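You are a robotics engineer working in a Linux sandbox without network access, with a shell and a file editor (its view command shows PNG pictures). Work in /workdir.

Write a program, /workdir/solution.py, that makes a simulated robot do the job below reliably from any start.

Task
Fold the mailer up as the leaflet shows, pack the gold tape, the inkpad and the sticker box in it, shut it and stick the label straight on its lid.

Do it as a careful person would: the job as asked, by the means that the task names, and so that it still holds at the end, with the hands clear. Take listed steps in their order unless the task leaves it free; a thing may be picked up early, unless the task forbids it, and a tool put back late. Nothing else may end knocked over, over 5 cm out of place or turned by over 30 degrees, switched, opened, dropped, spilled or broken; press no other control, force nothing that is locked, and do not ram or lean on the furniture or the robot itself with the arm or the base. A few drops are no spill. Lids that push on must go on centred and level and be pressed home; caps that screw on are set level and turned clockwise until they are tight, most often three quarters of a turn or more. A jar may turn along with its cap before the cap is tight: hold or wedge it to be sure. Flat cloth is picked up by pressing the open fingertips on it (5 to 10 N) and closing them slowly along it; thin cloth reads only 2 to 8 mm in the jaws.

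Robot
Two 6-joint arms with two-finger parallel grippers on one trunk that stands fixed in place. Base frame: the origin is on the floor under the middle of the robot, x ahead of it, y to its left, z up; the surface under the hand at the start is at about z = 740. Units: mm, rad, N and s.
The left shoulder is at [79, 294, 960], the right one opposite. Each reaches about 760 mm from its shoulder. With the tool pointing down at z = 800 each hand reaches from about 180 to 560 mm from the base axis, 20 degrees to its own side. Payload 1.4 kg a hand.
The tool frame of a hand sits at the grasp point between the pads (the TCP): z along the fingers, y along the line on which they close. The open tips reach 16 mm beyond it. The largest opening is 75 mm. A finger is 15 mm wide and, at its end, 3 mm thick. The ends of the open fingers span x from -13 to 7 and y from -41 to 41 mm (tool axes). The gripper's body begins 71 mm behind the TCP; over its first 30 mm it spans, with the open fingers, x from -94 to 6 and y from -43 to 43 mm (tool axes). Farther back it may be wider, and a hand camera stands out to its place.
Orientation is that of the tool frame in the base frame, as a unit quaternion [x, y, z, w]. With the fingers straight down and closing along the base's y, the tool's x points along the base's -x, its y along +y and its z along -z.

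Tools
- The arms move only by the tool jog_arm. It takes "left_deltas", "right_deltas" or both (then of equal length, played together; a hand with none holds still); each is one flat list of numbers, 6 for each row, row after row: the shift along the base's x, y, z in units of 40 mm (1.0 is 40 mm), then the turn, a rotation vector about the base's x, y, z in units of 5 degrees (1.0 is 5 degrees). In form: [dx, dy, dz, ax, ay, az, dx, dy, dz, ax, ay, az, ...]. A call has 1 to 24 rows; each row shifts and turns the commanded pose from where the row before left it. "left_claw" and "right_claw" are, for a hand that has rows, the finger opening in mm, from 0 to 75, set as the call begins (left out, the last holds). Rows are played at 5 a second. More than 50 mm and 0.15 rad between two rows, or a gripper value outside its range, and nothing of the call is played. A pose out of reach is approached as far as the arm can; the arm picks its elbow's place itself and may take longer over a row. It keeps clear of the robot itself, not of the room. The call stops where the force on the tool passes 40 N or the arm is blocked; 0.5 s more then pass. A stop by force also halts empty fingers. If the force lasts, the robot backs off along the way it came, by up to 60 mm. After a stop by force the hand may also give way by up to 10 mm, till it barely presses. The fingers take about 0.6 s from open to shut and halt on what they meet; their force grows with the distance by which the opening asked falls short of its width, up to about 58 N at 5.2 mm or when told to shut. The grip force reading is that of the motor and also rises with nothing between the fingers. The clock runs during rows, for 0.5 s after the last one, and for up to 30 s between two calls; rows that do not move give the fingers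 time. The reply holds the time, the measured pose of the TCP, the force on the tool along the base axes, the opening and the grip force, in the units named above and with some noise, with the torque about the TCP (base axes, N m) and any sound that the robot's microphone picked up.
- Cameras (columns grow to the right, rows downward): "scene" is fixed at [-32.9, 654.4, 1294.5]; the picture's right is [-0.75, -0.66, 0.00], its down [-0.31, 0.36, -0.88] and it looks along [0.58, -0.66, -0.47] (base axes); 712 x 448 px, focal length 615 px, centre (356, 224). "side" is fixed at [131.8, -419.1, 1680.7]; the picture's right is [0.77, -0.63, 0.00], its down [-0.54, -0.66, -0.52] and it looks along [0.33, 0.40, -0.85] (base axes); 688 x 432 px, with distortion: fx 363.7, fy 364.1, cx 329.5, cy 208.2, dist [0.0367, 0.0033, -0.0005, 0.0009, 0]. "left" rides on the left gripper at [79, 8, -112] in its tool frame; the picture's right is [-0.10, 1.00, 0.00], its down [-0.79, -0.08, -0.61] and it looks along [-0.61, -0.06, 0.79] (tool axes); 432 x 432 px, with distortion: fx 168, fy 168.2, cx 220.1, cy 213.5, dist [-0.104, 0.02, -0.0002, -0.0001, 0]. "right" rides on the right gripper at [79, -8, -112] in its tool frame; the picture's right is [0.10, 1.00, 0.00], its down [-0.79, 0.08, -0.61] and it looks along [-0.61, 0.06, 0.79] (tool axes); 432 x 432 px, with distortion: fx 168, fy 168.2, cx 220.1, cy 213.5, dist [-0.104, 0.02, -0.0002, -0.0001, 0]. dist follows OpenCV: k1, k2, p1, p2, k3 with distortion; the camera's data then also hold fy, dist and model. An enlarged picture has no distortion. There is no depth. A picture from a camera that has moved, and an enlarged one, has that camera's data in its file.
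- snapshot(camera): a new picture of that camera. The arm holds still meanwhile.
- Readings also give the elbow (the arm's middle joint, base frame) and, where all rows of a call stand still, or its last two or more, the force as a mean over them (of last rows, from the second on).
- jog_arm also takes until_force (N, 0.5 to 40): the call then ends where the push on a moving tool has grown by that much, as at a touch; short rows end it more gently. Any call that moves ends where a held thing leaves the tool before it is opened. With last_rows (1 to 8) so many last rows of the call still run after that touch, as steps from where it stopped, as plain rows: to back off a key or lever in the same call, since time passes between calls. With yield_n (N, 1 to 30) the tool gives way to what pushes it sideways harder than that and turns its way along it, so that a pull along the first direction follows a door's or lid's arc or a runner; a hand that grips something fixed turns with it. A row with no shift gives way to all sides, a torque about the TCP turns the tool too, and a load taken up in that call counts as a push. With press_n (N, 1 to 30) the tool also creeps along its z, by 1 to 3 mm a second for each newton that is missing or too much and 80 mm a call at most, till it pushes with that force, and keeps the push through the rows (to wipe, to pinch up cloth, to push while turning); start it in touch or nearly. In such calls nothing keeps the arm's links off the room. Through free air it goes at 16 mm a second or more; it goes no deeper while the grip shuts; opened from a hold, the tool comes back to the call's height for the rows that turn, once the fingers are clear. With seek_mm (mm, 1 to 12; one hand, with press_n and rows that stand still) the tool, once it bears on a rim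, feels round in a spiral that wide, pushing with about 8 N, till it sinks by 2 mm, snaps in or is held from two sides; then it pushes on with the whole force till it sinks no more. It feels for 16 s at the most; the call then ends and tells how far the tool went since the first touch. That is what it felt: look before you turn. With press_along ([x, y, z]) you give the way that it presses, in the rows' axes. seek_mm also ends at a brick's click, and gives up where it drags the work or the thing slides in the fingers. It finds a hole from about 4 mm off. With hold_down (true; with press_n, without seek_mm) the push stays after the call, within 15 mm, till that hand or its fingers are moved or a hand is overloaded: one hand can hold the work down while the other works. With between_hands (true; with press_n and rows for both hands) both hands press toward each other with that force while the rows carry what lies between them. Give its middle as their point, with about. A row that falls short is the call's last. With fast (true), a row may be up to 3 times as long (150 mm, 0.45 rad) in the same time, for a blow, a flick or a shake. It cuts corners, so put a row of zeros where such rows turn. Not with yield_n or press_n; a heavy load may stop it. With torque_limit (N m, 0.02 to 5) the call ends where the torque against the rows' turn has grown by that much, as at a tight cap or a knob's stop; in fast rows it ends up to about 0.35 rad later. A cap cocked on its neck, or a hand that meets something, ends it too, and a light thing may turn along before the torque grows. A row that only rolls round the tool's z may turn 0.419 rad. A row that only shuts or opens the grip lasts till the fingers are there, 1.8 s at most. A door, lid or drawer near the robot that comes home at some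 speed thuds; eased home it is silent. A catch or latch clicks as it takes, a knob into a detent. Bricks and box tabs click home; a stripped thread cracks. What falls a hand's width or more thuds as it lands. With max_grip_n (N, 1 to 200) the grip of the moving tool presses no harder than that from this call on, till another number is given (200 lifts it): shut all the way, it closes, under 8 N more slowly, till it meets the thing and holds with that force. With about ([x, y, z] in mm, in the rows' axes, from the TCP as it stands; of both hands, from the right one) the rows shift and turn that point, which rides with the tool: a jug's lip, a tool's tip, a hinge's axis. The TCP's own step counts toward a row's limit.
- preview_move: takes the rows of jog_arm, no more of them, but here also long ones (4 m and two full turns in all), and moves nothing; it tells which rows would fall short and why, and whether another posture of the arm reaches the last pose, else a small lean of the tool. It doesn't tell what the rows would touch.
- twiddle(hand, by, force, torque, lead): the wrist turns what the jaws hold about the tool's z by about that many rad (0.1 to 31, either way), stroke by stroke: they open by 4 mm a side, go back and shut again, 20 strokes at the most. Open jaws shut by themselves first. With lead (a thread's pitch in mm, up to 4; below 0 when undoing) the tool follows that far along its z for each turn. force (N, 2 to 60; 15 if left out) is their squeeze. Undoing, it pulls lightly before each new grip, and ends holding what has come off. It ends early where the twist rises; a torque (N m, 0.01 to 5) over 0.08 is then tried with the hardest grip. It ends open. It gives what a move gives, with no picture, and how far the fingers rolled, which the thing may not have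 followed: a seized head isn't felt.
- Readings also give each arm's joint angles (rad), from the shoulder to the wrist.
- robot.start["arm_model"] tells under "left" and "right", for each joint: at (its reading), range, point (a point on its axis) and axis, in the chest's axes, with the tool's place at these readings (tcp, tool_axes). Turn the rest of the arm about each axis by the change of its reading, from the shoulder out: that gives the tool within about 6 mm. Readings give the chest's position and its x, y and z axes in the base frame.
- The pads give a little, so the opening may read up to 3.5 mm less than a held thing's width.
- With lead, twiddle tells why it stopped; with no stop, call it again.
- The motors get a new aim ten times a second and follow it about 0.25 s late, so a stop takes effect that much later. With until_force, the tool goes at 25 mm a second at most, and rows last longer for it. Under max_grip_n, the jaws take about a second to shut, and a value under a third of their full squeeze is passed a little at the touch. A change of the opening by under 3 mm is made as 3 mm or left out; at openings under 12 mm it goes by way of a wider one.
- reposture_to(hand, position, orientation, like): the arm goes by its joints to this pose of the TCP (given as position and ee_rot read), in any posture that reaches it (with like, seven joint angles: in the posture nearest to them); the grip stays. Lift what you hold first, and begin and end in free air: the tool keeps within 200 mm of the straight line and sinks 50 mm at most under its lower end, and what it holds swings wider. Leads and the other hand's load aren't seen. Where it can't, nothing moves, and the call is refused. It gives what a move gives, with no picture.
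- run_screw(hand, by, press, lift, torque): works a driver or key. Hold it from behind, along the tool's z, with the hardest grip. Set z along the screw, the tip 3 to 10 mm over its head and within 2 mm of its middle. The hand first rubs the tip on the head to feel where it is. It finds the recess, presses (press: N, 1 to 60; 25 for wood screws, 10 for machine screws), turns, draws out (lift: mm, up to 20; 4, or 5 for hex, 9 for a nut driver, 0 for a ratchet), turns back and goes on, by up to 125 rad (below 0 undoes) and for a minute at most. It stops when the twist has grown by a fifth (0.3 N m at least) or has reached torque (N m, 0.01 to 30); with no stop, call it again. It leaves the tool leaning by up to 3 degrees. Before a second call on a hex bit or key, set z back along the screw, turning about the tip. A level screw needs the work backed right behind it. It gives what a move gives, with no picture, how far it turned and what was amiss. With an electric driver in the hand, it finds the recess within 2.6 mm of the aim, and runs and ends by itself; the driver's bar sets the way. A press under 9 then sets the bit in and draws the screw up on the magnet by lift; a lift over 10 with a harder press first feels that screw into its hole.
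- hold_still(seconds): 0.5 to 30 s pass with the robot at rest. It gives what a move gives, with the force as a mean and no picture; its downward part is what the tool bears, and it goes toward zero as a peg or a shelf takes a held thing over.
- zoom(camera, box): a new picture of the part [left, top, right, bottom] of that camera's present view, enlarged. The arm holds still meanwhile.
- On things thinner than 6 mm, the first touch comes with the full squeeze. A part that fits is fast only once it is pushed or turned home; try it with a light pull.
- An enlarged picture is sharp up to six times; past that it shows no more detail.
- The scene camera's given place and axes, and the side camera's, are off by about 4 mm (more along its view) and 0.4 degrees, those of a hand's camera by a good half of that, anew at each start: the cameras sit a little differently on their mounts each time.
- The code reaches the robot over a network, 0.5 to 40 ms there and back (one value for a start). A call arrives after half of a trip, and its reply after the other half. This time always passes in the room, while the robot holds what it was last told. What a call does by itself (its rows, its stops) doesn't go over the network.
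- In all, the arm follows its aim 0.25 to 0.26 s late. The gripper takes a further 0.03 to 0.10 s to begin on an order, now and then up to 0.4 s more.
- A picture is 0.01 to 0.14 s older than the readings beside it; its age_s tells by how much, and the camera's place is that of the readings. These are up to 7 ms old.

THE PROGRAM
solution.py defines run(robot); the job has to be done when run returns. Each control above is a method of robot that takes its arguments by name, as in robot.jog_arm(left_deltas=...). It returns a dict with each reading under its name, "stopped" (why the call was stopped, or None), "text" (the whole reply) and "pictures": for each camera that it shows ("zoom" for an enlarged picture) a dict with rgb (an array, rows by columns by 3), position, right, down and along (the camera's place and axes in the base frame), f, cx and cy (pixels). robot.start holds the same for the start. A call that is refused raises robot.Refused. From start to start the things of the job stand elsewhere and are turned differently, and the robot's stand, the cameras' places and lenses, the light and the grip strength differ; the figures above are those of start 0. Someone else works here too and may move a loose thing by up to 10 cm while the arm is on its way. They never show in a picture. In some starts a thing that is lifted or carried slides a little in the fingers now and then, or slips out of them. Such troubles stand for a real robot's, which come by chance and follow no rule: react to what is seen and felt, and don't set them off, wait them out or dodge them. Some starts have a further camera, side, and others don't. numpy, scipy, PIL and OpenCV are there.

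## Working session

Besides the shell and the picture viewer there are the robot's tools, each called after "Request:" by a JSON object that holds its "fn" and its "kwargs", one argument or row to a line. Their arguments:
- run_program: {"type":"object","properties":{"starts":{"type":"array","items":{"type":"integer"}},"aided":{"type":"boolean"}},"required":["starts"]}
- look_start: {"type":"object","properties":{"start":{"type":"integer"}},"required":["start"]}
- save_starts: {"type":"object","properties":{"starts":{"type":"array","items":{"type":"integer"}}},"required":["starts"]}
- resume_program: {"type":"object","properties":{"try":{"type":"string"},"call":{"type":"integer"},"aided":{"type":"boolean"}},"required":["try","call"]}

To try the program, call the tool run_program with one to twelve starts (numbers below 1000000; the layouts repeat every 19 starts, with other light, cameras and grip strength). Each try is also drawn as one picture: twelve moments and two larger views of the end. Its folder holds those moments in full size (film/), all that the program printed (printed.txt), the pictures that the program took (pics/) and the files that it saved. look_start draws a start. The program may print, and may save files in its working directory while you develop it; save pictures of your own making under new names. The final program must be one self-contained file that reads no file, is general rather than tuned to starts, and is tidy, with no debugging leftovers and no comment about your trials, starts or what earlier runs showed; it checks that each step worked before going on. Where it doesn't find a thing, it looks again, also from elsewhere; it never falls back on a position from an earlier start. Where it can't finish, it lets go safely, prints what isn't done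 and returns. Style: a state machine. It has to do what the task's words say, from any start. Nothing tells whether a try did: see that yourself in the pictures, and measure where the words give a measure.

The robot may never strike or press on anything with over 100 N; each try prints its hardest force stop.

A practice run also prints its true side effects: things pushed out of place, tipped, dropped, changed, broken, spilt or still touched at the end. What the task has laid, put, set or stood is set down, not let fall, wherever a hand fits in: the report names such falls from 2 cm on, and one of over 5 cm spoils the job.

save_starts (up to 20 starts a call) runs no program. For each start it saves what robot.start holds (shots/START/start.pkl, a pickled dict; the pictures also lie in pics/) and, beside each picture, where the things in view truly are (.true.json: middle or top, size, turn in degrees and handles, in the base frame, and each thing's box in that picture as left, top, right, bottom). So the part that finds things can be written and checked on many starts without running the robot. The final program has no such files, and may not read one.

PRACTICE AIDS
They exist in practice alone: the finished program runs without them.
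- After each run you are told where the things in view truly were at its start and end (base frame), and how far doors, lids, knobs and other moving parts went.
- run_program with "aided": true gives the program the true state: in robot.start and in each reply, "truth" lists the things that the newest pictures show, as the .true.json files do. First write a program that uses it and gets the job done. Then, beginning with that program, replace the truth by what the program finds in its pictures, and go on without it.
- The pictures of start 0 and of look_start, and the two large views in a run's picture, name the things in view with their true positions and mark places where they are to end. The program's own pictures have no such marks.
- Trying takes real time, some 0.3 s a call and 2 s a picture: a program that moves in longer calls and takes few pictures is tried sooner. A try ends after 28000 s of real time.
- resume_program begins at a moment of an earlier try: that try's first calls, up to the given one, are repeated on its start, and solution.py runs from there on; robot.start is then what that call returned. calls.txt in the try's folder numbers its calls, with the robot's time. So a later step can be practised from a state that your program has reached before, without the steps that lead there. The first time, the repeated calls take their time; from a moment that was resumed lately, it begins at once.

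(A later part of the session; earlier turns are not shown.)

View /workdir/runs/092_start6/film.png

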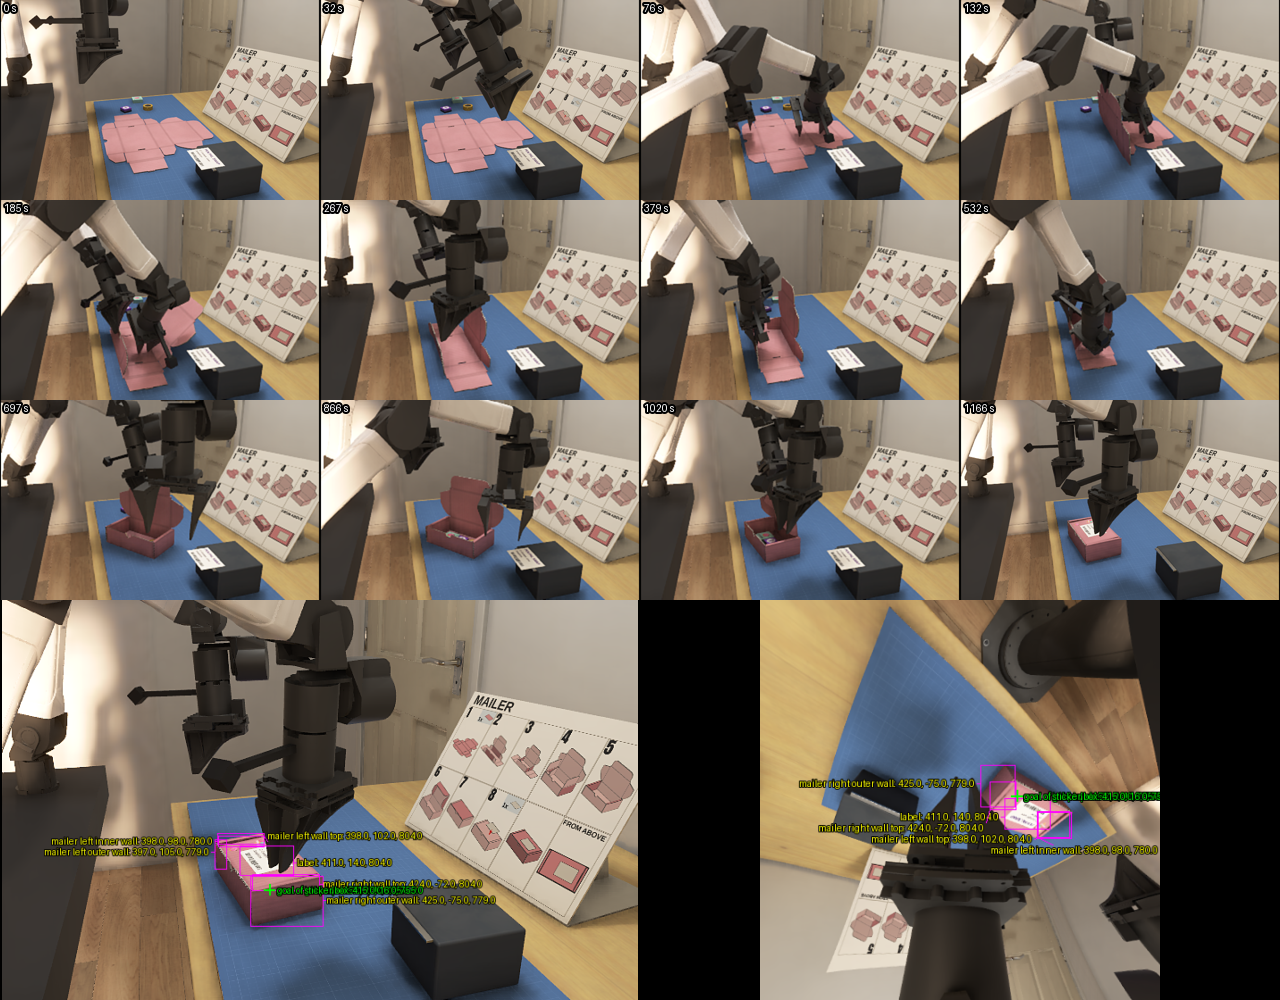

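```bash
cd /workdir && mkdir -p bak && cp -r src bak/src_092 && cat src/a_base.py src/b_arm.py
```

```text
import re
from collections import Counter, namedtuple
from contextlib import contextmanager, suppress
from functools import lru_cache, partial
from itertools import groupby

import cv2
import numpy as np
from scipy.spatial import ConvexHull
from scipy.spatial.transform import Rotation

X, Y, Z = np.eye(3)
DEG = np.pi / 180


class Trouble(Exception):
    """A step did not work out."""


# ---------------------------------------------------------------- geometry

def vec(*values):
    return np.array(values, float)


def unit(v):
    v = np.asarray(v, float)
    return v / (np.linalg.norm(v, axis=-1, keepdims=True) + 1e-12)


def cross(a, b):
    a, b = np.asarray(a), np.asarray(b)
    return a[..., [1, 2, 0]] * b[..., [2, 0, 1]] - a[..., [2, 0, 1]] * b[..., [1, 2, 0]]


def turn(v):
    """Rotation matrix of a rotation vector."""
    angle = np.sqrt(v[0] ** 2 + v[1] ** 2 + v[2] ** 2)
    if angle < 1e-12:
        return np.eye(3)
    x, y, z = v[0] / angle, v[1] / angle, v[2] / angle
    k = np.array([[0, -z, y], [z, 0, -x], [-y, x, 0]])
    return np.eye(3) + np.sin(angle) * k + (1 - np.cos(angle)) * (k @ k)


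def turn_of(m):
    """Rotation vector of a rotation matrix."""
    v = vec(m[2, 1] - m[1, 2], m[0, 2] - m[2, 0], m[1, 0] - m[0, 1]) / 2
    sine, cosine = np.linalg.norm(v), (m[0, 0] + m[1, 1] + m[2, 2] - 1) / 2
    if cosine < -0.9:
        return Rotation.from_matrix(m[:3, :3]).as_rotvec()
    return v * (np.arctan2(sine, cosine) / sine if sine > 1e-9 else 1.0)


def frame(place=(0, 0, 0), axes=None):
    t = np.eye(4)
    t[:3, 3] = place
    if axes is not None:
        t[:3, :3] = axes
    return t


def inverse(t):
    return frame(-t[:3, :3].T @ t[:3, 3], t[:3, :3].T)


def carry(t, points):
    return np.asarray(points, float) @ t[:3, :3].T + t[:3, 3]


def about(point, v):
    """The motion that turns by the rotation vector v round a point."""
    m = turn(v)
    return frame(point - m @ point, m)


def nudge(six):
    """A small motion given as a shift in mm and a turn in mrad."""
    return frame(six[:3], turn(six[3:] / 1000))


def shifted(t, by):
    return frame(t[:3, 3] + by, t[:3, :3])


def blend(a, b, share):
    spin = turn_of(b[:3, :3] @ a[:3, :3].T)
    return frame(a[:3, 3] + share * (b[:3, 3] - a[:3, 3]), turn(share * spin) @ a[:3, :3])


def gap(a, b):
    """Distance and angle between two frames."""
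    return np.linalg.norm(b[:3, 3] - a[:3, 3]), np.linalg.norm(turn_of(b[:3, :3] @ a[:3, :3].T))


def wrapped(angle, period=2 * np.pi):
    return (angle + period / 2) % period - period / 2


def heading(t):
    return np.arctan2(t[1, 0], t[0, 0])


def twist_columns(t, at):
    """How a point and the axes with it move per mm and mrad of a nudge of frame t."""
    axes = t[:3, :3]
    out = np.zeros((6, 6))
    out[:3, :3] = axes
    out[:3, 3:] = cross(axes.T, at - t[:3, 3]).T / 1000
    out[3:, 3:] = axes / 1000
    return out


class Belief:
    """One Gaussian estimate of all that the pictures calibrate, kept in named blocks."""

    def __init__(self):
        self.mean, self.cov, self.blocks = np.zeros(0), np.zeros((0, 0)), {}

    def __getitem__(self, name):
        return self.mean[self.blocks[name]]

    def reset(self, name, mean, spread):
        mean = np.atleast_1d(np.array(mean, float))
        if name not in self.blocks:
            self.blocks[name] = slice(len(self.mean), len(self.mean) + len(mean))
            self.mean = np.pad(self.mean, (0, len(mean)))
            self.cov = np.pad(self.cov, (0, len(mean)))
        block = self.blocks[name]
        self.mean[block] = mean
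        self.cov[block, :] = self.cov[:, block] = 0
        self.loosen(name, spread)

    def loosen(self, name, spread):
        block = self.blocks[name]
        self.cov[block, block] += np.diag(np.ones(block.stop - block.start) * np.square(spread))

    def learn(self, slopes, misses, noise):
        """Takes in measurements that differ from the estimate by misses."""
        shared = self.cov @ slopes.T
        gain = shared @ np.linalg.inv(slopes @ shared + np.eye(len(misses)) * np.square(noise))
        self.mean = self.mean + gain @ misses
        self.cov = self.cov - (gain @ shared.T + shared @ gain.T) / 2

    def spread(self, name):
        return np.sqrt(np.diag(self.cov)[self.blocks[name]])


# ---------------------------------------------------------------- the robot

TIP = 16.0                      # hand frames in this program sit at the fingertips
JOINTS = [0, 1, 3, 4, 5, 6]
MID_POSTURE = vec(0.6, 0.7, 1.3, 0.8, 1.57, 0.4)
STIFFNESS = vec(80, 80, 80, 10, 10, 10)         # N m per rad
DOWN = np.diag([-1.0, 1.0, -1.0])


def hull(*levels):
    """Planes and corners of a convex solid made of rectangles (z, x0, x1, y0, y1)."""
    corners = vec(*[(x, y, z) for z, x0, x1, y0, y1 in levels for x in (x0, x1) for y in (y0, y1)])
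    return np.unique(ConvexHull(corners).equations.round(6), axis=0), corners


FINGER = [hull((0, -6.5, 6, 0, 2.2), (-28, -33, 6.5, 0, 7.5)),
          hull((-28, -33, 6.5, 0, 7.5), (-54, -60, 6.5, 0, 18)),
          hull((-54, -60, 6.5, 0, 18), (-71, -94, 6.5, 0, 24), (-87, -94, 6.5, 0, 24))]
BODY = [hull((-85, -94, 6, -43, 43), (-112, -94, 6, -43, 43)),
        hull((-112, -96, -12, -33, 33), (-215, -78, -12, -33, 33)),
        hull((-106, 64, 104, -24, 24), (-150, 64, 104, -24, 24)),
        hull((-128, -12, 70, -14, 14), (-148, -12, 70, -14, 14))]


class Arm:
    """Kinematics of one arm, its errors as calibrated so far, and what it was last told."""

    def __init__(self, name, start, belief):
        model = start["arm_model"][name]
        chest = frame(start["chest position"], Rotation.from_matrix(np.transpose(start["chest axes"])).as_matrix())
        self.name, self.side, self.belief = name, (1 if name == "left" else -1), belief
        self.zero = vec(*model["at"])[JOINTS]
        self.limits = vec(*model["range"])[JOINTS]
        self.limits[2, 0] = 0.55                                # a straighter elbow is unsteady
        self.points = carry(chest, vec(*model["point"])[JOINTS])
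        self.axes = unit(vec(*model["axis"])[JOINTS]) @ chest[:3, :3].T
        self.tool = chest @ frame(model["tcp"], Rotation.from_matrix(np.transpose(model["tool_axes"])).as_matrix())
        self.mount = frame(-TIP * Z) @ inverse(self.tool) @ camera_frame(start["pictures"][name])
        self.q, self.aim, self.sent = self.zero.copy(), self.zero.copy(), self.zero.copy()
        self.way = np.zeros(6)                                  # how each joint last turned
        self.drag = np.tile(vec(8, 20, 16, 11, 13, 12) / 1000, (2, 1))  # lag by friction, down and up
        self.lean = np.zeros(6)                                 # which way each command leads
        self.push, self.force = np.zeros(3), np.zeros(3)
        self.claw = self.width = start[name + "_grip_width"]
        self.cargo = []                                         # what the hand carries, as solids in its frame
        self.adrift = False                                     # the robot's own aim is not known exactly
        belief.reset(name + " zero", [0, 5, 2, 0, 0, 0], [6, 10, 10, 47, 28, 28])
        belief.reset(name + " gain", np.zeros(6), [1.5, 1.5, 3, 5, 2.5, 1.5])
        belief.reset(name + " sag", [0, 0.64, 0.25, 7.5, 13, 0], [0.01, 0.3, 0.5, 2.7, 2, 0.01])
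        belief.reset(name + " play", [3, 1.45, 0.5, 1.05, 1.2, 1.1], [0.4, 0.4, 0.1, 0.2, 0.1, 0.1])
        belief.reset(name + " foot", [0, 0, -2, 0, -17, 0], [25, 25, 25, 3, 8, 4])
        belief.reset(name + " lens", np.zeros(6), [2, 2, 2.6, 4, 4, 4])
        home = self.solve(frame([340, self.points[0, 1], 840], DOWN), self.zero)
        tcp = carry(self.linkage(home + self.error(home, 0))[0], -TIP * Z)
        belief.learn(self.sway(home, np.zeros(6), tcp)[:3], self.chain(home)[0][:3, 3] - tcp, 1.8)

    def chain(self, q):
        """The TCP frame, joint axes and joint points as the robot itself reckons them."""
        t, axes, points = np.eye(4), np.empty((6, 3)), np.empty((6, 3))
        for i in range(6):
            axes[i], points[i] = t[:3, :3] @ self.axes[i], t[:3, :3] @ self.points[i] + t[:3, 3]
            t = t @ about(self.points[i], self.axes[i] * (q[i] - self.zero[i]))
        return t @ self.tool, axes, points

    def load(self, q):
        """Rough torque of the arm's own weight on each joint."""
        t, axes, points = self.chain(q)
        centres = vec(points[0], points[1:3].mean(0), points[2:4].mean(0), points[3], points[5],
                      carry(t, [-35, 0, -90]))
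        weights = vec(0, 15, 10, 4.5, 4, 7)[:, None]
        moments = np.cumsum((centres * weights)[::-1], 0)[::-1] - points * np.cumsum(weights[::-1], 0)[::-1]
        return (cross(moments, -Z) * axes).sum(1) / 1000

    def error(self, q, way):
        b, n = self.belief, self.name
        return (b[n + " zero"] + b[n + " gain"] * (q - MID_POSTURE) + b[n + " sag"] * self.load(q)
                - b[n + " play"] * way) / 1000

    def linkage(self, angles):
        """Fingertip frame, axes and points for the angles that the links truly have."""
        foot = frame(self.points[0]) @ nudge(self.belief[self.name + " foot"]) @ frame(-self.points[0])
        t, axes, points = self.chain(angles)
        return foot @ t @ frame(TIP * Z), axes @ foot[:3, :3].T, carry(foot, points)

    def sway(self, q, way, point):
        """How a point riding on the hand shifts and turns with each number of the belief."""
        blocks, out = self.belief.blocks, np.zeros((6, len(self.belief.mean)))
        _, axes, points = self.linkage(q + self.error(q, way))
        joints = np.vstack([cross(axes, point - points).T, axes.T]) / 1000
        for block, factor in (("zero", 1), ("gain", q - MID_POSTURE), ("sag", self.load(q)), ("play", -way)):
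            out[:, blocks[self.name + " " + block]] = joints * factor
        out[:, blocks[self.name + " foot"]] = twist_columns(frame(self.points[0]), point)
        return out

    def hand(self):
        """Where the fingertips truly are."""
        return self.linkage(self.q + self.error(self.q, self.way))[0]

    def goal(self):
        """Where the fingertips were last told to be."""
        return self.linkage(self.aim + self.error(self.aim, 0))[0]

    def solve(self, target, seed=None):
        """Joint readings that bring the fingertips to a frame, or None."""
        if seed is None:
            wrist = carry(target, [-44, 0, -185]) - self.points[0]
            swing = -self.side * np.arctan2(wrist[1], wrist[0])
            seed = vec(swing, 0.6, 1.4, 0.8, 1.57, wrapped(self.side * turn_of(target[:3, :3] @ DOWN)[2] + swing))
        angles = seed + self.error(seed, 0)
        for _ in range(14):
            t, axes, points = self.linkage(angles)
            miss = np.r_[target[:3, 3] - t[:3, 3], 200 * turn_of(target[:3, :3] @ t[:3, :3].T)]
            if abs(miss).max() < 0.03:
                q = angles - self.error(angles - self.error(angles, 0), 0)
                return q if self.room(q) > 0.04 else None
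            j = np.vstack([cross(axes, t[:3, 3] - points).T, 200 * axes.T])
            step = np.linalg.solve(j.T @ j + 4 * np.eye(6), j.T @ miss)
            angles = angles + step * min(1, 0.5 / abs(step).max())
            angles = np.clip(angles, self.limits[:, 0] - 0.1, self.limits[:, 1] + 0.1)
        return None

    def room(self, q):
        """How far the nearest joint is from its end."""
        return min((q - self.limits[:, 0]).min(), (self.limits[:, 1] - q).min())

    @staticmethod
    def solids(t, width):
        """The hand's convex parts at frame t, each as (frame, planes, corners)."""
        parts = [(t, *solid) for solid in BODY]
        for side in (1, -1):
            finger = t @ frame(side * width / 2 * Y, np.diag([1.0, side, 1.0]))
            parts += [(finger, *solid) for solid in FINGER]
        return parts

    def read(self, reply):
        q = vec(*reply[self.name + "_joint angles"])[JOINTS]
        moved = abs(q - self.q) > 0.003
        pushed = abs(self.sent - q) > 0.4 * self.drag.mean(0)
        self.way = np.where(moved, np.sign(np.where(pushed, self.sent - q, q - self.q)), self.way)
        self.q, self.width = q, reply[self.name + "_grip_width"]
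        self.force = vec(*reply.get(self.name + "_mean force", reply[self.name + "_wrist_force"]))

    def give_up(self):
        self.aim, self.push, self.lean = self.q.copy(), np.zeros(3), np.zeros(6)

    def lead(self, way):
        """The extra command that overcomes each joint's friction."""
        return np.where(way > 0, self.drag[1], self.drag[0]) * way

    def levers(self, q):
        t, axes, points = self.chain(q)
        return cross(axes, carry(t, TIP * Z) - points)

    def strain(self, q, push):
        """The extra command that makes the fingertips push with a force."""
        return self.levers(q) @ push / 1000 / STIFFNESS if push.any() else np.zeros(6)


def camera_frame(picture):
    axes = np.transpose([picture["right"], picture["down"], picture["along"]])
    return frame(picture["position"], Rotation.from_matrix(axes).as_matrix())


class Rig:
    """Moves the fingertips of one or both arms along paths given in the true base frame."""

    def __init__(self, robot, belief):
        self.robot, self.belief = robot, belief
        self.left, self.right = (Arm(name, robot.start, belief) for name in ("left", "right"))
        self.arms, self.clicks = (self.left, self.right), 0

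    def other(self, arm):
        return self.right if arm is self.left else self.left

    def send(self, orders, claws=None, stops=0, **options):
        """Plays rows of joint commands, given per arm."""
        claws = claws or {}
        count = max(len(rows) for rows in orders.values())
        tracks = {arm: [arm.sent, *np.clip([*rows, *[rows[-1]] * (count - len(rows))], *(arm.limits + [0.03, -0.03]).T)]
                  for arm, rows in orders.items()}
        steps = {arm: [] for arm in tracks}
        for k in range(count):
            gaps = [gap(arm.chain(t[k])[0], arm.chain(t[k + 1])[0]) for arm, t in tracks.items()]
            pieces = int(max(max(d / 47, a / 0.142) for d, a in gaps)) + 1
            for arm, t in tracks.items():
                steps[arm] += [t[k] + (t[k + 1] - t[k]) * (i + 1) / pieces for i in range(pieces)]
        call = dict(options)
        for arm, rows in steps.items():
            deltas, before = [], arm.chain(arm.sent)[0]
            for q in rows[:24]:
                after = arm.chain(q)[0]
                deltas += list((after[:3, 3] - before[:3, 3]) / 40)
                deltas += list(turn_of(after[:3, :3] @ before[:3, :3].T) / (5 * DEG))
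                before, arm.sent = after, q
            call[arm.name + "_deltas"] = [float(d) for d in deltas]
            if claws.get(arm, arm.claw) != arm.claw:
                call[arm.name + "_claw"] = arm.claw = float(claws[arm])
        reply = self.hear(self.robot.jog_arm(**call))
        ended = re.search(r"(?:stopped in|the arm can:) row (\d+)", reply["text"])
        played = min(int(ended[1]) if ended else 24, len(rows))
        if reply["stopped"]:
            self.take_up({arm: steps[arm][played - 1:] if arm in steps else [arm.sent] for arm in self.arms}, reply["stopped"], stops)
        elif ended:
            self.fall_short({arm: [tracks[arm][0], *rows][played - 1:] for arm, rows in steps.items()}, reply["text"])
        elif len(rows) > played:
            self.send({arm: rows[played:] for arm, rows in steps.items()})

    def take_up(self, rest, cause, stops):
        """After a stop both arms have lost their commands. A mere jolt, or card that gives way in the jaws, is passed over."""
        for arm in self.arms:
            arm.sent, arm.adrift = arm.q.copy(), True
        if stops > 1 or not re.search("left the tool|force on the tool", cause):
            for arm in self.arms:
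                arm.give_up()
            raise Trouble("a move was " + cause)
        self.send({arm: [*np.linspace(arm.sent, rows[0], 4)[1:-1], *rows] for arm, rows in rest.items()}, stops=stops + 1)

    def fall_short(self, rest, text):
        """A row out of reach ends a call, and the commands stay as far as they got."""
        for arm, rows in rest.items():
            arm.sent, short = rows[1], re.search(arm.name + r" hand out of reach.*short by ([\d.]+) mm and ([\d.]+) rad", text)
            if short:
                step = gap(arm.chain(rows[0])[0], arm.chain(rows[1])[0])
                share = min(1, (float(short[1]) + 200 * float(short[2])) / (step[0] + 200 * step[1] + 1e-6))
                arm.sent, arm.adrift = rows[1] + share * (rows[0] - rows[1]), True
        if max(gap(arm.chain(arm.sent)[0], arm.chain(rows[-1])[0])[0] for arm, rows in rest.items()) > 15:
            for arm in rest:
                arm.give_up()
            raise Trouble("a move was out of reach")

    def anchor(self, arm):
        """In free air, gives the robot an aim anew after it has lost it by a stop."""
        t = arm.chain(arm.sent)[0]
        with suppress(self.robot.Refused):
            self.hear(self.robot.reposture_to(hand=arm.name, position=t[:3, 3].tolist(), like=np.insert(arm.sent, 2, 0).tolist(),
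                                              orientation=Rotation.from_matrix(t[:3, :3]).as_quat().tolist()))
            arm.adrift = False

    def hear(self, reply):
        for arm in self.arms:
            arm.read(reply)
        self.clicks += "click" in reply["text"]
        return reply

    def trace(self, paths, speed, ease=True):
        """Joint readings, row by row, along straight lines through each arm's frames."""
        rows = {arm: [arm.aim] for arm in paths}
        before = {arm: arm.goal() for arm in paths}
        for k in range(max(len(path) for path in paths.values())):
            after = {arm: path[min(k, len(path) - 1)] for arm, path in paths.items()}
            gaps = [gap(before[arm], after[arm]) for arm in paths]
            count = int(max(max(d / (speed / 5), a / min(0.13, speed / 600)) for d, a in gaps) + 0.99) or 1
            for arm in paths:
                for i in range(count):
                    q = arm.solve(blend(before[arm], after[arm], (i + 1) / count), rows[arm][-1])
                    if q is None:
                        raise Trouble("the %s hand cannot reach %s" % (arm.name, after[arm][:3, 3].round()))
                    rows[arm].append(q)
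            before = after
        step = max(max(d, 150 * a) for d, a in gaps) / count
        while ease and step > 3.5:
            step *= 0.4
            for qs in rows.values():
                qs.insert(-1, 0.4 * qs[-2] + 0.6 * qs[-1])
        return rows

    def play(self, rows, claws=None, rest=0, pushes=None, **options):
        """Runs joint rows with the lead that friction and play call for, easing into the given pushes."""
        orders = {}
        for arm, qs in rows.items():
            orders[arm], push = [], np.asarray((pushes or {}).get(arm, arm.push), float)
            push = np.linspace(arm.push, push, len(qs)) if push.ndim == 1 else push
            for k in range(1, len(qs)):
                arm.lean = np.clip(arm.lean + (qs[k] - qs[k - 1]) / 0.0005, -1, 1)
                slack = arm.lean * self.belief[arm.name + " play"] / 1000
                strain = arm.strain(qs[k], push[k])
                orders[arm].append(qs[k] + arm.lead(arm.lean) + slack + strain)
            orders[arm] += orders[arm][-1:] * rest
            arm.aim, arm.push = qs[-1], push[-1]
        self.send(orders, claws, **options)

    def move(self, arm, *path, speed=120, claw=None, rest=0, push=None, **options):
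        self.play(self.trace({arm: path}, speed), None if claw is None else {arm: claw}, rest,
                  None if push is None else {arm: push}, **options)

    def glide(self, arm, steps, speed=50, claw=None, rest=0, **options):
        """Goes through pairs of a frame and the push to exert there, without a halt."""
        rows, pushes, start = [arm.aim], [arm.push], arm.aim
        for target, push in steps:
            part = self.trace({arm: [target]}, speed, False)[arm][1:]
            pushes += list(np.linspace(pushes[-1], push, len(part) + 1)[1:])
            rows += part
            arm.aim = rows[-1]
        arm.aim = start
        self.play({arm: rows}, None if claw is None else {arm: claw}, rest, {arm: np.array(pushes)}, **options)

    def withdraw(self, arm, distance, up=0, speed=120):
        """Draws a hand back along its fingers, as far as its reach allows."""
        for share in (1, 0.8, 0.6, 0.4, 0.2):
            target = shifted(arm.goal() @ frame(-share * distance * Z), share * up * Z)
            if arm.solve(target, arm.aim) is not None:
                return self.move(arm, target, speed=speed)

    def press(self, arm, push, rows=3, rest=0):
        """Changes the push of fingertips that already touch something."""
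        arm.lean = np.zeros(6)
        self.play({arm: [arm.aim] * (rows + 1)}, None, rest, {arm: push})

    def grip(self, arm, width, rows=3, **options):
        self.send({arm: [arm.sent] * rows}, {arm: width}, **options)

    def learn_drag(self, arm):
        """After a move through free air, notes how far each joint has stayed behind."""
        lag = arm.sent - arm.q
        for j in np.flatnonzero(abs(arm.lean) == 1):
            up = int(arm.lean[j] > 0)
            seen = np.clip(lag[j] if up else -lag[j], 0.6 * arm.drag[up, j], 1.8 * arm.drag[up, j])
            arm.drag[up, j] += 0.2 * (seen - arm.drag[up, j])

    def settle(self, *arms, within=0.8, tries=4):
        """In free air, creeps on till the fingertips are where they were told to be."""
        for _ in range(tries):
            orders = {}
            for arm in arms:
                distance, angle = gap(arm.hand(), arm.goal())
                if distance < within and angle < 0.02:
                    continue
                miss = arm.aim - arm.q + arm.way * self.belief[arm.name + " play"] / 1000
                way = np.sign(miss)
                onward = way * (arm.sent - arm.q) > 0.5 * arm.drag.mean(0)
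                order = np.where(onward, arm.sent + miss, arm.q + miss + 0.85 * arm.lead(way))
                order = np.clip(order, arm.aim - 1.5 * arm.drag[0] - 0.004, arm.aim + 1.5 * arm.drag[1] + 0.004)
                orders[arm] = [np.where(abs(miss) > 0.0008, order, arm.sent)] * 2
            if not orders:
                return
            self.send(orders)
```

```bash
cd /workdir && cat src/f_skill.py src/g_bench.py
```

```text
# ---------------------------------------------------------------- handling the card

FLAT_ON_BOARD = ("board", "floor", "back", "lid", "left outer", "right outer")
LIMIT = 140                     # degrees to which a crease can be bent


def pointing(yaw=0, lean=(0, 0)):
    """Tool axes: straight down, turned by yaw, then leant so that the wrist goes toward x and y. In degrees."""
    return turn(vec(-lean[1], lean[0], 0) * DEG) @ turn(Z * yaw * DEG) @ DOWN


class Hands:
    """The ways in which the hands hold, lift and bend the card."""

    def __init__(self, robot):
        self.robot, self.belief = robot, Belief()
        self.rig = Rig(robot, self.belief)
        self.left, self.right = self.rig.arms
        self.mailer = Mailer(self.belief, BOARD_TOP)
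        self.room = Room(self.rig, self.mailer)
        self.fixed = {name: View(self.rig, name, picture) for name, picture in robot.start["pictures"].items()}
        self.attempts = Counter()                               # how often each state has been entered
        self.latched, self.order, self.packed = [], [], {}      # finished sides; the goods in turn; their places in the box
        self.holder = self.lean = self.corner = None            # how the front wall, one of the goods and the label are held

    def pose(self, arm, point, yaw=0, back=0, out=0, tip=(0, 0, 0), pitch=0):
        """The hand frame that puts a spot of the fingers at a point of the mailer's frame.

        All is given as for the left hand and mirrored for the right one."""
        flip = vec(1, arm.side, 1)
        axes = turn(pitch * DEG * Y) @ pointing(arm.side * yaw, (-back, arm.side * out))
        return self.mailer.frame @ frame(flip * point, axes) @ frame(-flip * tip)

    def spot(self, arm, name, angles, x, y, z=CARD / 2):
        """Where in the mailer's frame a spot of a panel is at some angles, as for the left hand."""
        flip = vec(1, arm.side, 1)
        return flip * carry(panel_frames(np.eye(4), {**self.mailer.angles(), **angles})[name], flip * [x, y, z])

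    def toward(self, arm, way):
        return self.mailer.frame[:3, :3] @ (vec(1, arm.side, 1) * way)

    def view(self, camera, box=None):
        reply = self.robot.snapshot(camera=camera) if box is None else self.robot.zoom(camera=camera, box=[float(b) for b in box])
        return View(self.rig, camera, next(iter(reply["pictures"].values())))

    def close_up(self, camera, point, radius):
        """An enlarged picture of a place."""
        whole = self.fixed[camera]
        whole.take_up()
        half = min(whole.focal[0] * radius / np.linalg.norm(point - whole.eye) / whole.size[0], 0.5) * whole.size
        middle = np.clip(whole.project(point), half, whole.size - half)
        return self.view(camera, np.r_[middle - half, middle + half])

    def look(self, *arms, slid=1.0, scene=True):
        """Updates the mailer, which may have slid so far, from the cameras of some hands and from the scene camera."""
        views = [self.close_up("scene", carry(self.mailer.frame, [30, 0, 60]), 290)] if scene else []
        views += [self.view(arm.name) for arm in arms]
        self.before(views)  #DEV
        share = self.mailer.track(views, slid)
        self.report(views, share)  #DEV
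        return share

    def follow(self, plan, keys, speed=50, rest=0, **options):
        for width, group in groupby(keys, lambda key: key.width):
            self.rig.glide(plan.arm, [(key.frame, key.push) for key in group], speed, width, rest, **options)
        self.W(plan.arm, 1)  #DEV

    def reach(self, plan):
        try:
            self.room.travel(plan.arm, plan.keys[0].frame, plan.keys[0].width)
        except Trouble:
            log('second way:', trace())  #DEV
            self.room.travel(plan.arm, plan.keys[0].frame, plan.keys[0].width, extra=15 * plan.arm.adrift)

    def touch_down(self, plan, key):
        """Lowers the fingertips till something holds them up. Gives how far below a key that takes."""
        low = 0
        for _ in range(4):
            self.follow(plan, [key._replace(frame=shifted(key.frame, -low * Z))], 25, 1)
            sunk = (key.frame - plan.arm.hand())[2, 3]
            if sunk < low - 1:
                break
            low = max(sunk, low) + 2
        if low: log('touch down', round(low, 1))  #DEV
        return low

    def approach(self, plan_for, *watchers):
        """Goes to where a plan begins and looks, and plans anew till the mailer has stayed in its place."""
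        plan = plan_for()
        for _ in range(3):
            before = self.mailer.frame
            self.reach(plan)
            self.look(plan.arm, *watchers, slid=3)
            plan = plan_for()
            if gap(before, self.mailer.frame)[0] < 15:
                break
        self.reach(plan)
        return plan

    def let_go(self, arm):
        if arm.push.any():
            self.rig.press(arm, np.zeros(3), rows=2)
            self.rig.withdraw(arm, 12, 8)

    def stand_by(self, arm):
        """Takes a hand aside, to where its camera sees the mailer."""
        def keys_for(x, y, z, yaw):
            return [Key(self.pose(arm, vec(x, y, z), yaw, 0, 5), arm.claw)]

        self.let_go(arm)
        options = around((-50, 40, 2, 2), (200, 30, 1, 2), (140, 30, 1, 1), (-25, 20, 2, 1))
        self.reach(self.room.choose(arm, keys_for, options, others=self.room.other(arm), enough=20))

    def plan_hold(self, works, width, force, options):
        """Presses the card on the board with the hand that some pieces of work leave free."""
        arm = self.rig.other(works[0].arm)
        states = [key.angles for work in works for key in work.keys[::-2] if key.angles]

        def keys_for(x, y, yaw, tilt):
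            t = self.pose(arm, vec(x, y, CARD + 6 * abs(np.sin(tilt * DEG))), yaw) @ frame(axes=turn(-tilt * DEG * Y))
            return [Key(shifted(t @ frame(-12 * Z), 14 * Z), width), Key(t, width, -force * Z)] + [
                Key(t, width, angles=angles) for angles in states]

        plan = self.room.choose(arm, keys_for, options, FLAT_ON_BOARD, sum((work.shapes for work in works), []))
        return plan._replace(merit=min(work.merit for work in (plan, *works)))

    def hold(self, plan):
        arm, key = plan.arm, plan.keys[1]
        self.reach(plan)
        self.rig.move(arm, shifted(key.frame, 4 * Z), speed=80)
        self.rig.settle(arm, within=2.5, tries=2)
        self.rig.move(arm, shifted(key.frame, -1.5 * Z), speed=20)
        self.rig.press(arm, key.push)
        self.W(arm, 1)  #DEV

    def plan_flick(self, arm, lean=17):
        """Raises the blank's front edge off the board with the pad of one finger, turning it round the back crease."""
        width, pivot, radius, squeeze, upto = 30, vec(51.5, 50, 0), 153.8, 5, 45

        def keys_for(lean, tilt):
            def key(beyond, height, angle=0, push=np.zeros(3)):
                t = self.pose(arm, pivot - (radius + beyond) * turn(angle * DEG * Y) @ X + height * Z, -90, lean, tilt)
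                t = t @ frame(np.sign(t[:3, 1] @ self.toward(arm, X)) * width / 2 * Y)
                return Key(shifted(t, 6 * abs(t[2, 0]) * Z), width, self.toward(arm, push), {"floor": angle})

            keys = [key(4.5, 7), key(3.5, -1.5), key(-2, -1.5, 0, vec(1.5, 0, -2)), key(-2, -1.5, 0, vec(squeeze, 0, -4))]
            for a in np.r_[vec(3, 8, 13) / radius / DEG, np.linspace(20 / radius / DEG, upto, 4)]:
                keys.append(key(-2, 0, a, turn(a * DEG * Y) @ [squeeze * (1 - a / 170), 0, min(0.06 * radius * a * DEG, 1.6)]))
            return keys + [key(44, 0, upto)._replace(angles=None)]

        return self.room.choose(arm, keys_for, around((lean, 3, lean // 6, 1), (0, 4, 1, 1)), ("board", "front"))

    def flick(self, arm):
        """A first small lift leaves the edge a little off the board, so that the pad then gets a sure hold."""
        for attempt in range(5):
            plan = self.plan_flick(arm, 17 if attempt % 2 else 11)
            keys = plan.keys
            self.reach(plan)
            self.rig.settle(arm, within=1.2, tries=3)
            self.follow(plan, keys[1:2], 20)
            self.follow(plan, keys[2:4] + keys[3:4], 15)
            for key in keys[4:-1] if attempt else keys[4:6]:
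                self.follow(plan, [key], 40 if attempt else 15, 1)
                if gap(arm.hand(), arm.goal())[0] > 9:
                    break
            else:
                if attempt:
                    self.S("flicked", arm)  #DEV
                    return self.follow(plan, keys[-1:], 100, 1)
            self.rig.move(arm, shifted(arm.goal(), 3 * Z - 2 * keys[3].push * [1, 1, 0]), push=np.zeros(3))
        raise Trouble("the card's edge slips off the finger")

    def against(self, t, width, name, angles):
        """Shifts a hand frame till its fingers just touch the outer face of a panel. Also gives the spot touched."""
        panel = panel_frames(self.mailer.frame, {**self.mailer.angles(), **angles})[name]
        shifts, spots = [], []
        for k, (part, planes, corners) in enumerate(Arm.solids(inverse(panel) @ t, width)):
            if k in FINGERTIPS and (width < 10 or part[2, 1] < 0):
                planes = planes @ inverse(part)
                rate = planes[:, 2] + 1e-9
                reach = (CLOUDS[name] @ planes[:, :3].T + planes[:, 3]) / rate
                leave = np.where(rate < 0, reach, np.inf).min(1)
                enter = np.where(rate > 0, reach, -np.inf).max(1)
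                tips = carry(part, corners[corners[:, 2] == 0])
                shifts += [*enter[enter < leave], *-tips[:, 2]]
                spots += [*CLOUDS[name][enter < leave], *tips]
        return shifted(t, min(shifts) * panel[:3, 2]), spots[np.argmin(shifts)]

    def plan_bend(self, arm, hinge, spot, moment, stances, others=(), touch=()):
        """A sweep of the closed fingers that bends a crease to its limit, pushing at a spot of its panel's outer face."""
        start, spot, crease = self.mailer.angle(hinge), vec(spot[0], arm.side * spot[1], 0), PANELS[hinge]

        def keys_for(*option):
            keys = []
            for angle in np.linspace(start, LIMIT, int((LIMIT - start) / 18) + 2):
                panel = panel_frames(self.mailer.frame, {**self.mailer.angles(), hinge: angle})[hinge]
                stance = [np.interp(angle, np.linspace(0, LIMIT, len(row)), row) for row in zip(*stances)]
                t = frame(carry(panel, spot), self.pose(arm, spot, *vec(*stance) + option)[:3, :3])
                t, touched = self.against(t, 0, hinge, {hinge: angle})
                lever = max(np.linalg.norm(cross(crease.axis, touched - crease.pivot)), 12)
                inward = unit(cross(panel[:3, :3] @ crease.axis, panel[:3, 2]))
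                push = (panel[:3, 2] + 0.25 * inward) * moment / lever * min(1, (angle - start) / (9 + 0.55 * start))
                keys.append(Key(t, 0, push, {hinge: angle}))
                if angle == start:
                    keys.insert(0, Key(shifted(t, -10 * panel[:3, 2]), 0, angles={hinge: angle}))
            return keys

        return self.room.choose(arm, keys_for, around((0, 12, 2, 2), (0, 5, 2, 2), (0, 6, 2, 2)), (hinge, *touch), others, 4)

    def swung(self, hinge, a, b):
        """The angle from one hand frame to another round a crease, in degrees."""
        panel, local = PANELS[hinge], inverse(self.mailer.frames()[hinge])
        a, b = (cross(panel.axis, carry(local, t[:3, 3]) - panel.pivot) for t in (a, b))
        return np.arctan2(cross(a, b) @ panel.axis, a @ b) / DEG

    def drive(self, plan, keys, most, speed=35):
        """Goes through keys that push, and pushes harder, up to a limit, wherever the hand stays behind."""
        gain = 1
        for key in keys:
            force = np.linalg.norm(key.push)
            for _ in range(6):
                gain = min(gain, most / force)
                self.follow(plan, [key._replace(push=gain * key.push)], speed, 1)
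                behind = (key.frame - plan.arm.hand())[:3, 3] @ key.push / force
                if self.LOUD > 1: self.S("%s F %.1f behind %.0f" % (vec(*key.angles.values()).round(), gain * force, behind), plan.arm)  #DEV
                if behind < 3 or gain >= most / force:
                    break
                gain += min(0.25 * behind / force, 0.5)
            gain -= min(0.1 * max(-behind - 3, 0) / force, 0.2)

    def bend(self, plan, hinge, aim, most, seconds=8):
        """Sweeps a panel over to an angle, holds it there for the crease to take a set, and eases it back."""
        arm, keys = plan.arm, plan.keys
        self.follow(plan, keys[1:2], 35)
        self.drive(plan, keys[2:], most)
        push = arm.push
        for force in np.linspace(np.linalg.norm(push), most, 7)[1:]:
            if LIMIT + self.swung(hinge, keys[-1].frame, arm.hand()) > aim:
                self.rig.press(arm, push, 1)
                break
            self.rig.press(arm, force * unit(push), 1, 2)
            if self.LOUD: self.W(arm, 1); self.S("F %.1f reached %.0f" % (force, LIMIT + self.swung(hinge, keys[-1].frame, arm.hand())), arm)  #DEV
        self.rig.hear(self.robot.hold_still(seconds=seconds))
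        reached = LIMIT + self.swung(hinge, keys[-1].frame, arm.hand())
        self.S("bent %.0f F %.1f" % (reached, np.linalg.norm(arm.push)), arm)  #DEV
        back = [key._replace(push=key.push * np.clip((key.angles[hinge] - 85) / 60, 0, 1))
                for key in keys[::-1] if key.angles[hinge] > 52]
        self.follow(plan, back, 90)
        self.mailer.expect(hinge, 0.63 * (min(reached, 160) - 9), 5)
        return reached


# ---------------------------------------------------------------- finding things and placing the blank

GOODS = {"gold tape": 40, "inkpad": 34, "sticker box": 44}      # their widths
GOODS_HEIGHT = 16
SURE = 0.25                     # how well a thing's silhouette has to fit
MIDDLE, GYRATION = vec(45, 0, 0), 118           # of the flat blank
PUSH_SPOTS = [(-102.3, 28, 180), (-102.3, 76, 180), (-72, 134.7, 90), (-47, 176, 177), (-30, 197.5, 90), (30, 197.5, 90),
              (47, 176, 3), (72, 134.7, 90), (165, 121.1, 90), (187, 104, 19), (218, 74.5, 90), (247, 42, 0), (247, 8, 0)]
Shove = namedtuple("Shove", "spot inward motions")


def shoves():
    """How the blank slides, step by step, when a fingertip pushes at a spot of its edge."""
    for x, y, facing in PUSH_SPOTS:
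        for side in (1, -1):
            spot, inward = vec(x, side * y, 0), turn(side * facing * DEG * Z) @ -X
            for skew in (-18, 0, 18):
                way = turn(skew * DEG * Z) @ inward
                spin = cross(spot - MIDDLE, way) / GYRATION ** 2
                scale = 14 / np.linalg.norm(way + cross(spin, spot - MIDDLE))
                step = shifted(about(MIDDLE, scale * spin), scale * way)
                yield Shove(spot, inward, np.array([np.linalg.matrix_power(step, k) for k in range(11)]))


SHOVES = list(shoves())


class Bench(Hands):
    """Finds the things on the table and pushes the blank to where both hands can work on it."""

    def hover(self, arm, point, yaw=0, back=0, out=0):
        """Brings an open hand to about some place in free air."""
        def keys_for(*place):
            return [Key(frame(place, pointing(arm.side * yaw, (-back, arm.side * out))), 75)]

        options = around((np.clip(point[0], 300, 540), 35, 3, 1), (point[1], 35, 1, 1), (point[2], 25, 0, 2))
        self.reach(self.room.choose(arm, keys_for, options, others=self.room.other(arm), enough=12))

    def park(self, arm):
        """Takes a hand right out of the way."""
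        self.let_go(arm)
        self.hover(arm, carry(self.room.blocks["board"].frame, [-90, arm.side * 380, 200]), -55)

    def find_board(self, views):
        board, fit = FIGURES["board"].find(views, (440, 0, BOARD_TOP), 250, 0, 20)
        if fit < SURE:
            raise Trouble("the board is not in sight")
        self.room.blocks.update(board=Block(board @ frame(-6 * Z), (370, 800, 12), 3),
                                table=Block(board @ frame([150, 0, -32]), (700, 1600, 40), 3),
                                leaflet=Block(board @ frame([245, 0, -12], turn(20 * DEG * Y)) @ frame([50, 0, 150]), (100, 800, 340), 0))
        return board

    def find(self, name, views, near, reach):
        """Looks for the label or one of the goods round a point, and notes where it is."""
        level = BOARD_TOP + GOODS_HEIGHT if name in GOODS else LABEL_TOP
        place, fit = FIGURES[name].find(views, (*near[:2], level), reach)
        self.found(name, views, near, reach, place, fit)  #DEV
        found = fit > (0.6 if name in GOODS else 0.8) - 0.15 * (reach < 50)
        if found and name in GOODS:
            place[2, 3] = BOARD_TOP + GOODS_HEIGHT / 2
            self.room.blocks[name] = Block(place, (GOODS[name], GOODS[name], GOODS_HEIGHT), 2)
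        elif found:
            self.room.blocks.update(label=Block(place, (56, 85, 2), 6), feeder=Block(place @ frame([58, 0, -38]), (122, 120, 75), 4))
        return found

    def seek(self, arm, names):
        """Looks over the board from one place after another till some things are found."""
        board, names = self.room.blocks["board"].frame, list(names)
        for x, y, yaw in ((-20, 260, 0), (20, 150, 35), (-30, 390, -45), (-120, 220, 0), (-40, 30, 0)):
            self.hover(arm, carry(board, [x, arm.side * y, 175]), yaw, 27)
            near = carry(board, [20, arm.side * 200, 0])
            views = [self.close_up(arm.name, carry(board, [50, arm.side * min(y + 80, 270), 30]), 280)]
            names = [name for name in names if not self.find(name, views, near, 260)]
            if not names:
                return
        raise Trouble("the %s is not in sight" % names[0])

    def survey(self):
        """Finds everything, and calibrates the arms and their cameras on the blank's outline."""
        if self.attempts["survey"] > 1:
            for arm in self.rig.arms:
                self.hover(arm, vec(330 + 50 * self.attempts["survey"], arm.side * 240, 980), -30)
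        views = [self.view(camera) for camera in ("scene", "left", "right")]
        blank, fit = FIGURES["blank"].find(views, self.find_board(views)[:3, 3], 250)
        if fit < SURE:
            raise Trouble("the blank is not in sight")
        self.belief.reset("place", (*blank[:2, 3], heading(blank) / DEG), (12, 12, 3))
        middle = np.clip(carry(blank, MIDDLE), (400, -80, 0), (500, 100, 999))
        for k, (x, y, *stance) in enumerate([(-85, 120, -25, 0, 0), (-25, 110, -60, 0, 20), (-105, 120, 10, 15, 15)]):
            for arm in sorted(self.rig.arms, key=lambda arm: arm.side * (arm.goal()[1, 3] - middle[1])):
                self.hover(arm, middle + [x, arm.side * y, 95], *stance)
                if k == 0:
                    self.view(arm.name, [95, 110, 345, 300]).find_fingers()
            views = [self.close_up("scene", middle, 290), self.view("left"), self.view("right")]
            self.before(views)  #DEV
            fit = self.mailer.match(views)
            self.report(views, fit)  #DEV
        if fit < 0.4:
            raise Trouble("the blank is not where it was seen")
        self.seek(self.left, GOODS)
        self.seek(self.right, ["label"])
        self.find_board([self.view(camera) for camera in ("scene", "left", "right")])

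    def plan_shove(self, arm, shove):
        """A closed hand, pressed lightly on the board, pushes the blank along by its edge."""
        base = self.mailer.frame
        track = [carry(base @ motion, shove.spot - 2.2 * shove.inward) for motion in shove.motions]
        first, inward = track[0] - 10 * base[:3, :3] @ shove.inward, (base @ shove.motions[len(track) // 2])[:3, :3] @ shove.inward
        steps = [(first + 14 * Z, 0 * Z), (first - Z, 0 * Z), (first - Z, -3 * Z)]
        steps += [(b - Z, 2 * unit(b - a) - 3 * Z) for a, b in zip([first] + track, track)]
        steps += [(track[-1] - 3 * inward, 0 * Z), (track[-1] - 6 * inward + 35 * Z, 0 * Z)]

        def keys_for(yaw, lean):
            axes = pointing(yaw, lean * unit((arm.points[0] - first)[:2]))
            return [Key(frame(point, axes) @ frame(np.clip(60 * axes[2, 0], -6, 6) * X), 0, push) for point, push in steps]

        across, ahead = (np.arctan2(*way[1::-1]) / DEG for way in (inward, first - arm.points[0]))
        options = [(abs(off) / 30 + abs(wrapped(across + half + off - ahead, 360)) / 90 + abs(lean) / 12, (across + half + off, lean))
                   for half in (-90, 90) for off in (0, -20, 20) for lean in (-16, -8, 0, 8, 15, 22, 28)]
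        return self.room.choose(arm, keys_for, sorted(options), ("board", *PANELS), enough=6)

    def first_shove(self, goal, barred):
        """The first of a few pushes that bring the blank to a goal without running it into things."""
        board, rim = self.room.blocks["board"], np.vstack([points[cut][::7] for points, _, cut in RIMS.values()])
        grid = lattice((0, 1000, 201), (-700, 700, 281), (BOARD_TOP, BOARD_TOP, 1)).reshape(281, 201, 3)
        firm, loose = (np.min([self.room.blocks[name].distances(grid) for name in names], 0) for names in (("feeder", "leaflet"), GOODS))
        inside = (board.half - abs(carry(inverse(board.frame), grid)))[..., :2].min(-1)
        stretch = np.min([abs(np.linalg.norm((grid - arm.points[0])[..., :2], axis=-1) - 410) for arm in self.rig.arms], 0)
        rim_cost = 3 * np.maximum(12 - firm, 0) + 0.7 * np.maximum(8 - loose, 0)
        tip_cost = 1e4 * ((inside < 6) | (firm < 55) | (loose < 18) | (stretch > 185) | (grid[..., 0] < 200)) + np.maximum(stretch - 110, 0) / 8

        def at(chart, frames, points):
            cells = np.clip(((frames[..., :2, :3] @ points[..., None])[..., 0] + frames[..., :2, 3] + [0, 700]) / 5 + 0.5, 0, [200, 280])
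            return chart[cells[..., 1].astype(int), cells[..., 0].astype(int)]

        motions = np.array([shove.motions for shove in SHOVES])
        tips = np.array([[shove.spot - (2 if k else 12) * shove.inward for k in range(11)] for shove in SHOVES])
        frames, costs, firsts, best = self.mailer.frame[None], np.zeros(1), None, (np.inf, None)
        for _ in range(7):
            after = frames[:, None, None] @ motions
            steps = 10 + at(rim_cost, after[..., None, :, :], rim).max(-1) + at(tip_cost, after, tips) + 1e4 * (at(inside, after, MIDDLE) < 90)
            if firsts is None:
                steps[:, barred] = 1e4
            total = costs[:, None, None] + 70 + np.cumsum(steps, -1)
            total[..., 0] = np.inf
            rest = inverse(goal) @ after
            miss = np.linalg.norm(rest[..., :3, :3] @ MIDDLE + rest[..., :3, 3] - MIDDLE, axis=-1) + 170 * abs(
                np.arctan2(rest[..., 1, 0], rest[..., 0, 0]))
            keep = np.unravel_index(np.argsort(total + 2.6 * miss, None)[:70], miss.shape)
            frames, costs, firsts = after[keep], total[keep], np.transpose(keep[1:]) if firsts is None else firsts[keep[0]]
            best = min(best, *zip(costs + 8 * miss[keep], map(tuple, firsts)))
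        log('shove plan %.0f' % best[0], SHOVES[best[1][0]].spot, best[1][1])  #DEV
        return best[1]

    def shove(self, goal):
        """Pushes the blank one stroke toward a goal."""
        barred, plans = [], []
        while not any(plan.merit > -1 for plan in plans):
            if len(barred) > 12:
                raise Trouble("the blank cannot be pushed into place")
            number, steps = self.first_shove(goal, barred)
            shove, plans = SHOVES[number]._replace(motions=SHOVES[number].motions[:steps + 1]), []
            barred.append(number)
            for arm in self.rig.arms:
                with suppress(Trouble):
                    plans.append(self.plan_shove(arm, shove))
        arm = max(plans, key=lambda plan: plan.merit).arm
        other = self.rig.other(arm)
        self.park(other)
        plan = self.approach(lambda: self.plan_shove(arm, shove), other)
        self.rig.settle(arm, within=2.5, tries=2)
        self.follow(plan, plan.keys[1:2], 25)
        low = self.touch_down(plan, plan.keys[2])
        self.follow(plan, [key._replace(frame=shifted(key.frame, -low * Z)) for key in plan.keys[3:-2]], 45, 1)
        self.follow(plan, plan.keys[-2:], 45)
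        after = self.mailer.frame @ shove.motions[-1]
        self.belief.reset("place", (*after[:2, 3], heading(after) / DEG), 2)
        log('expect', self.belief['place'])  #DEV
        self.look(arm, other, slid=4 + 2 * steps)
```

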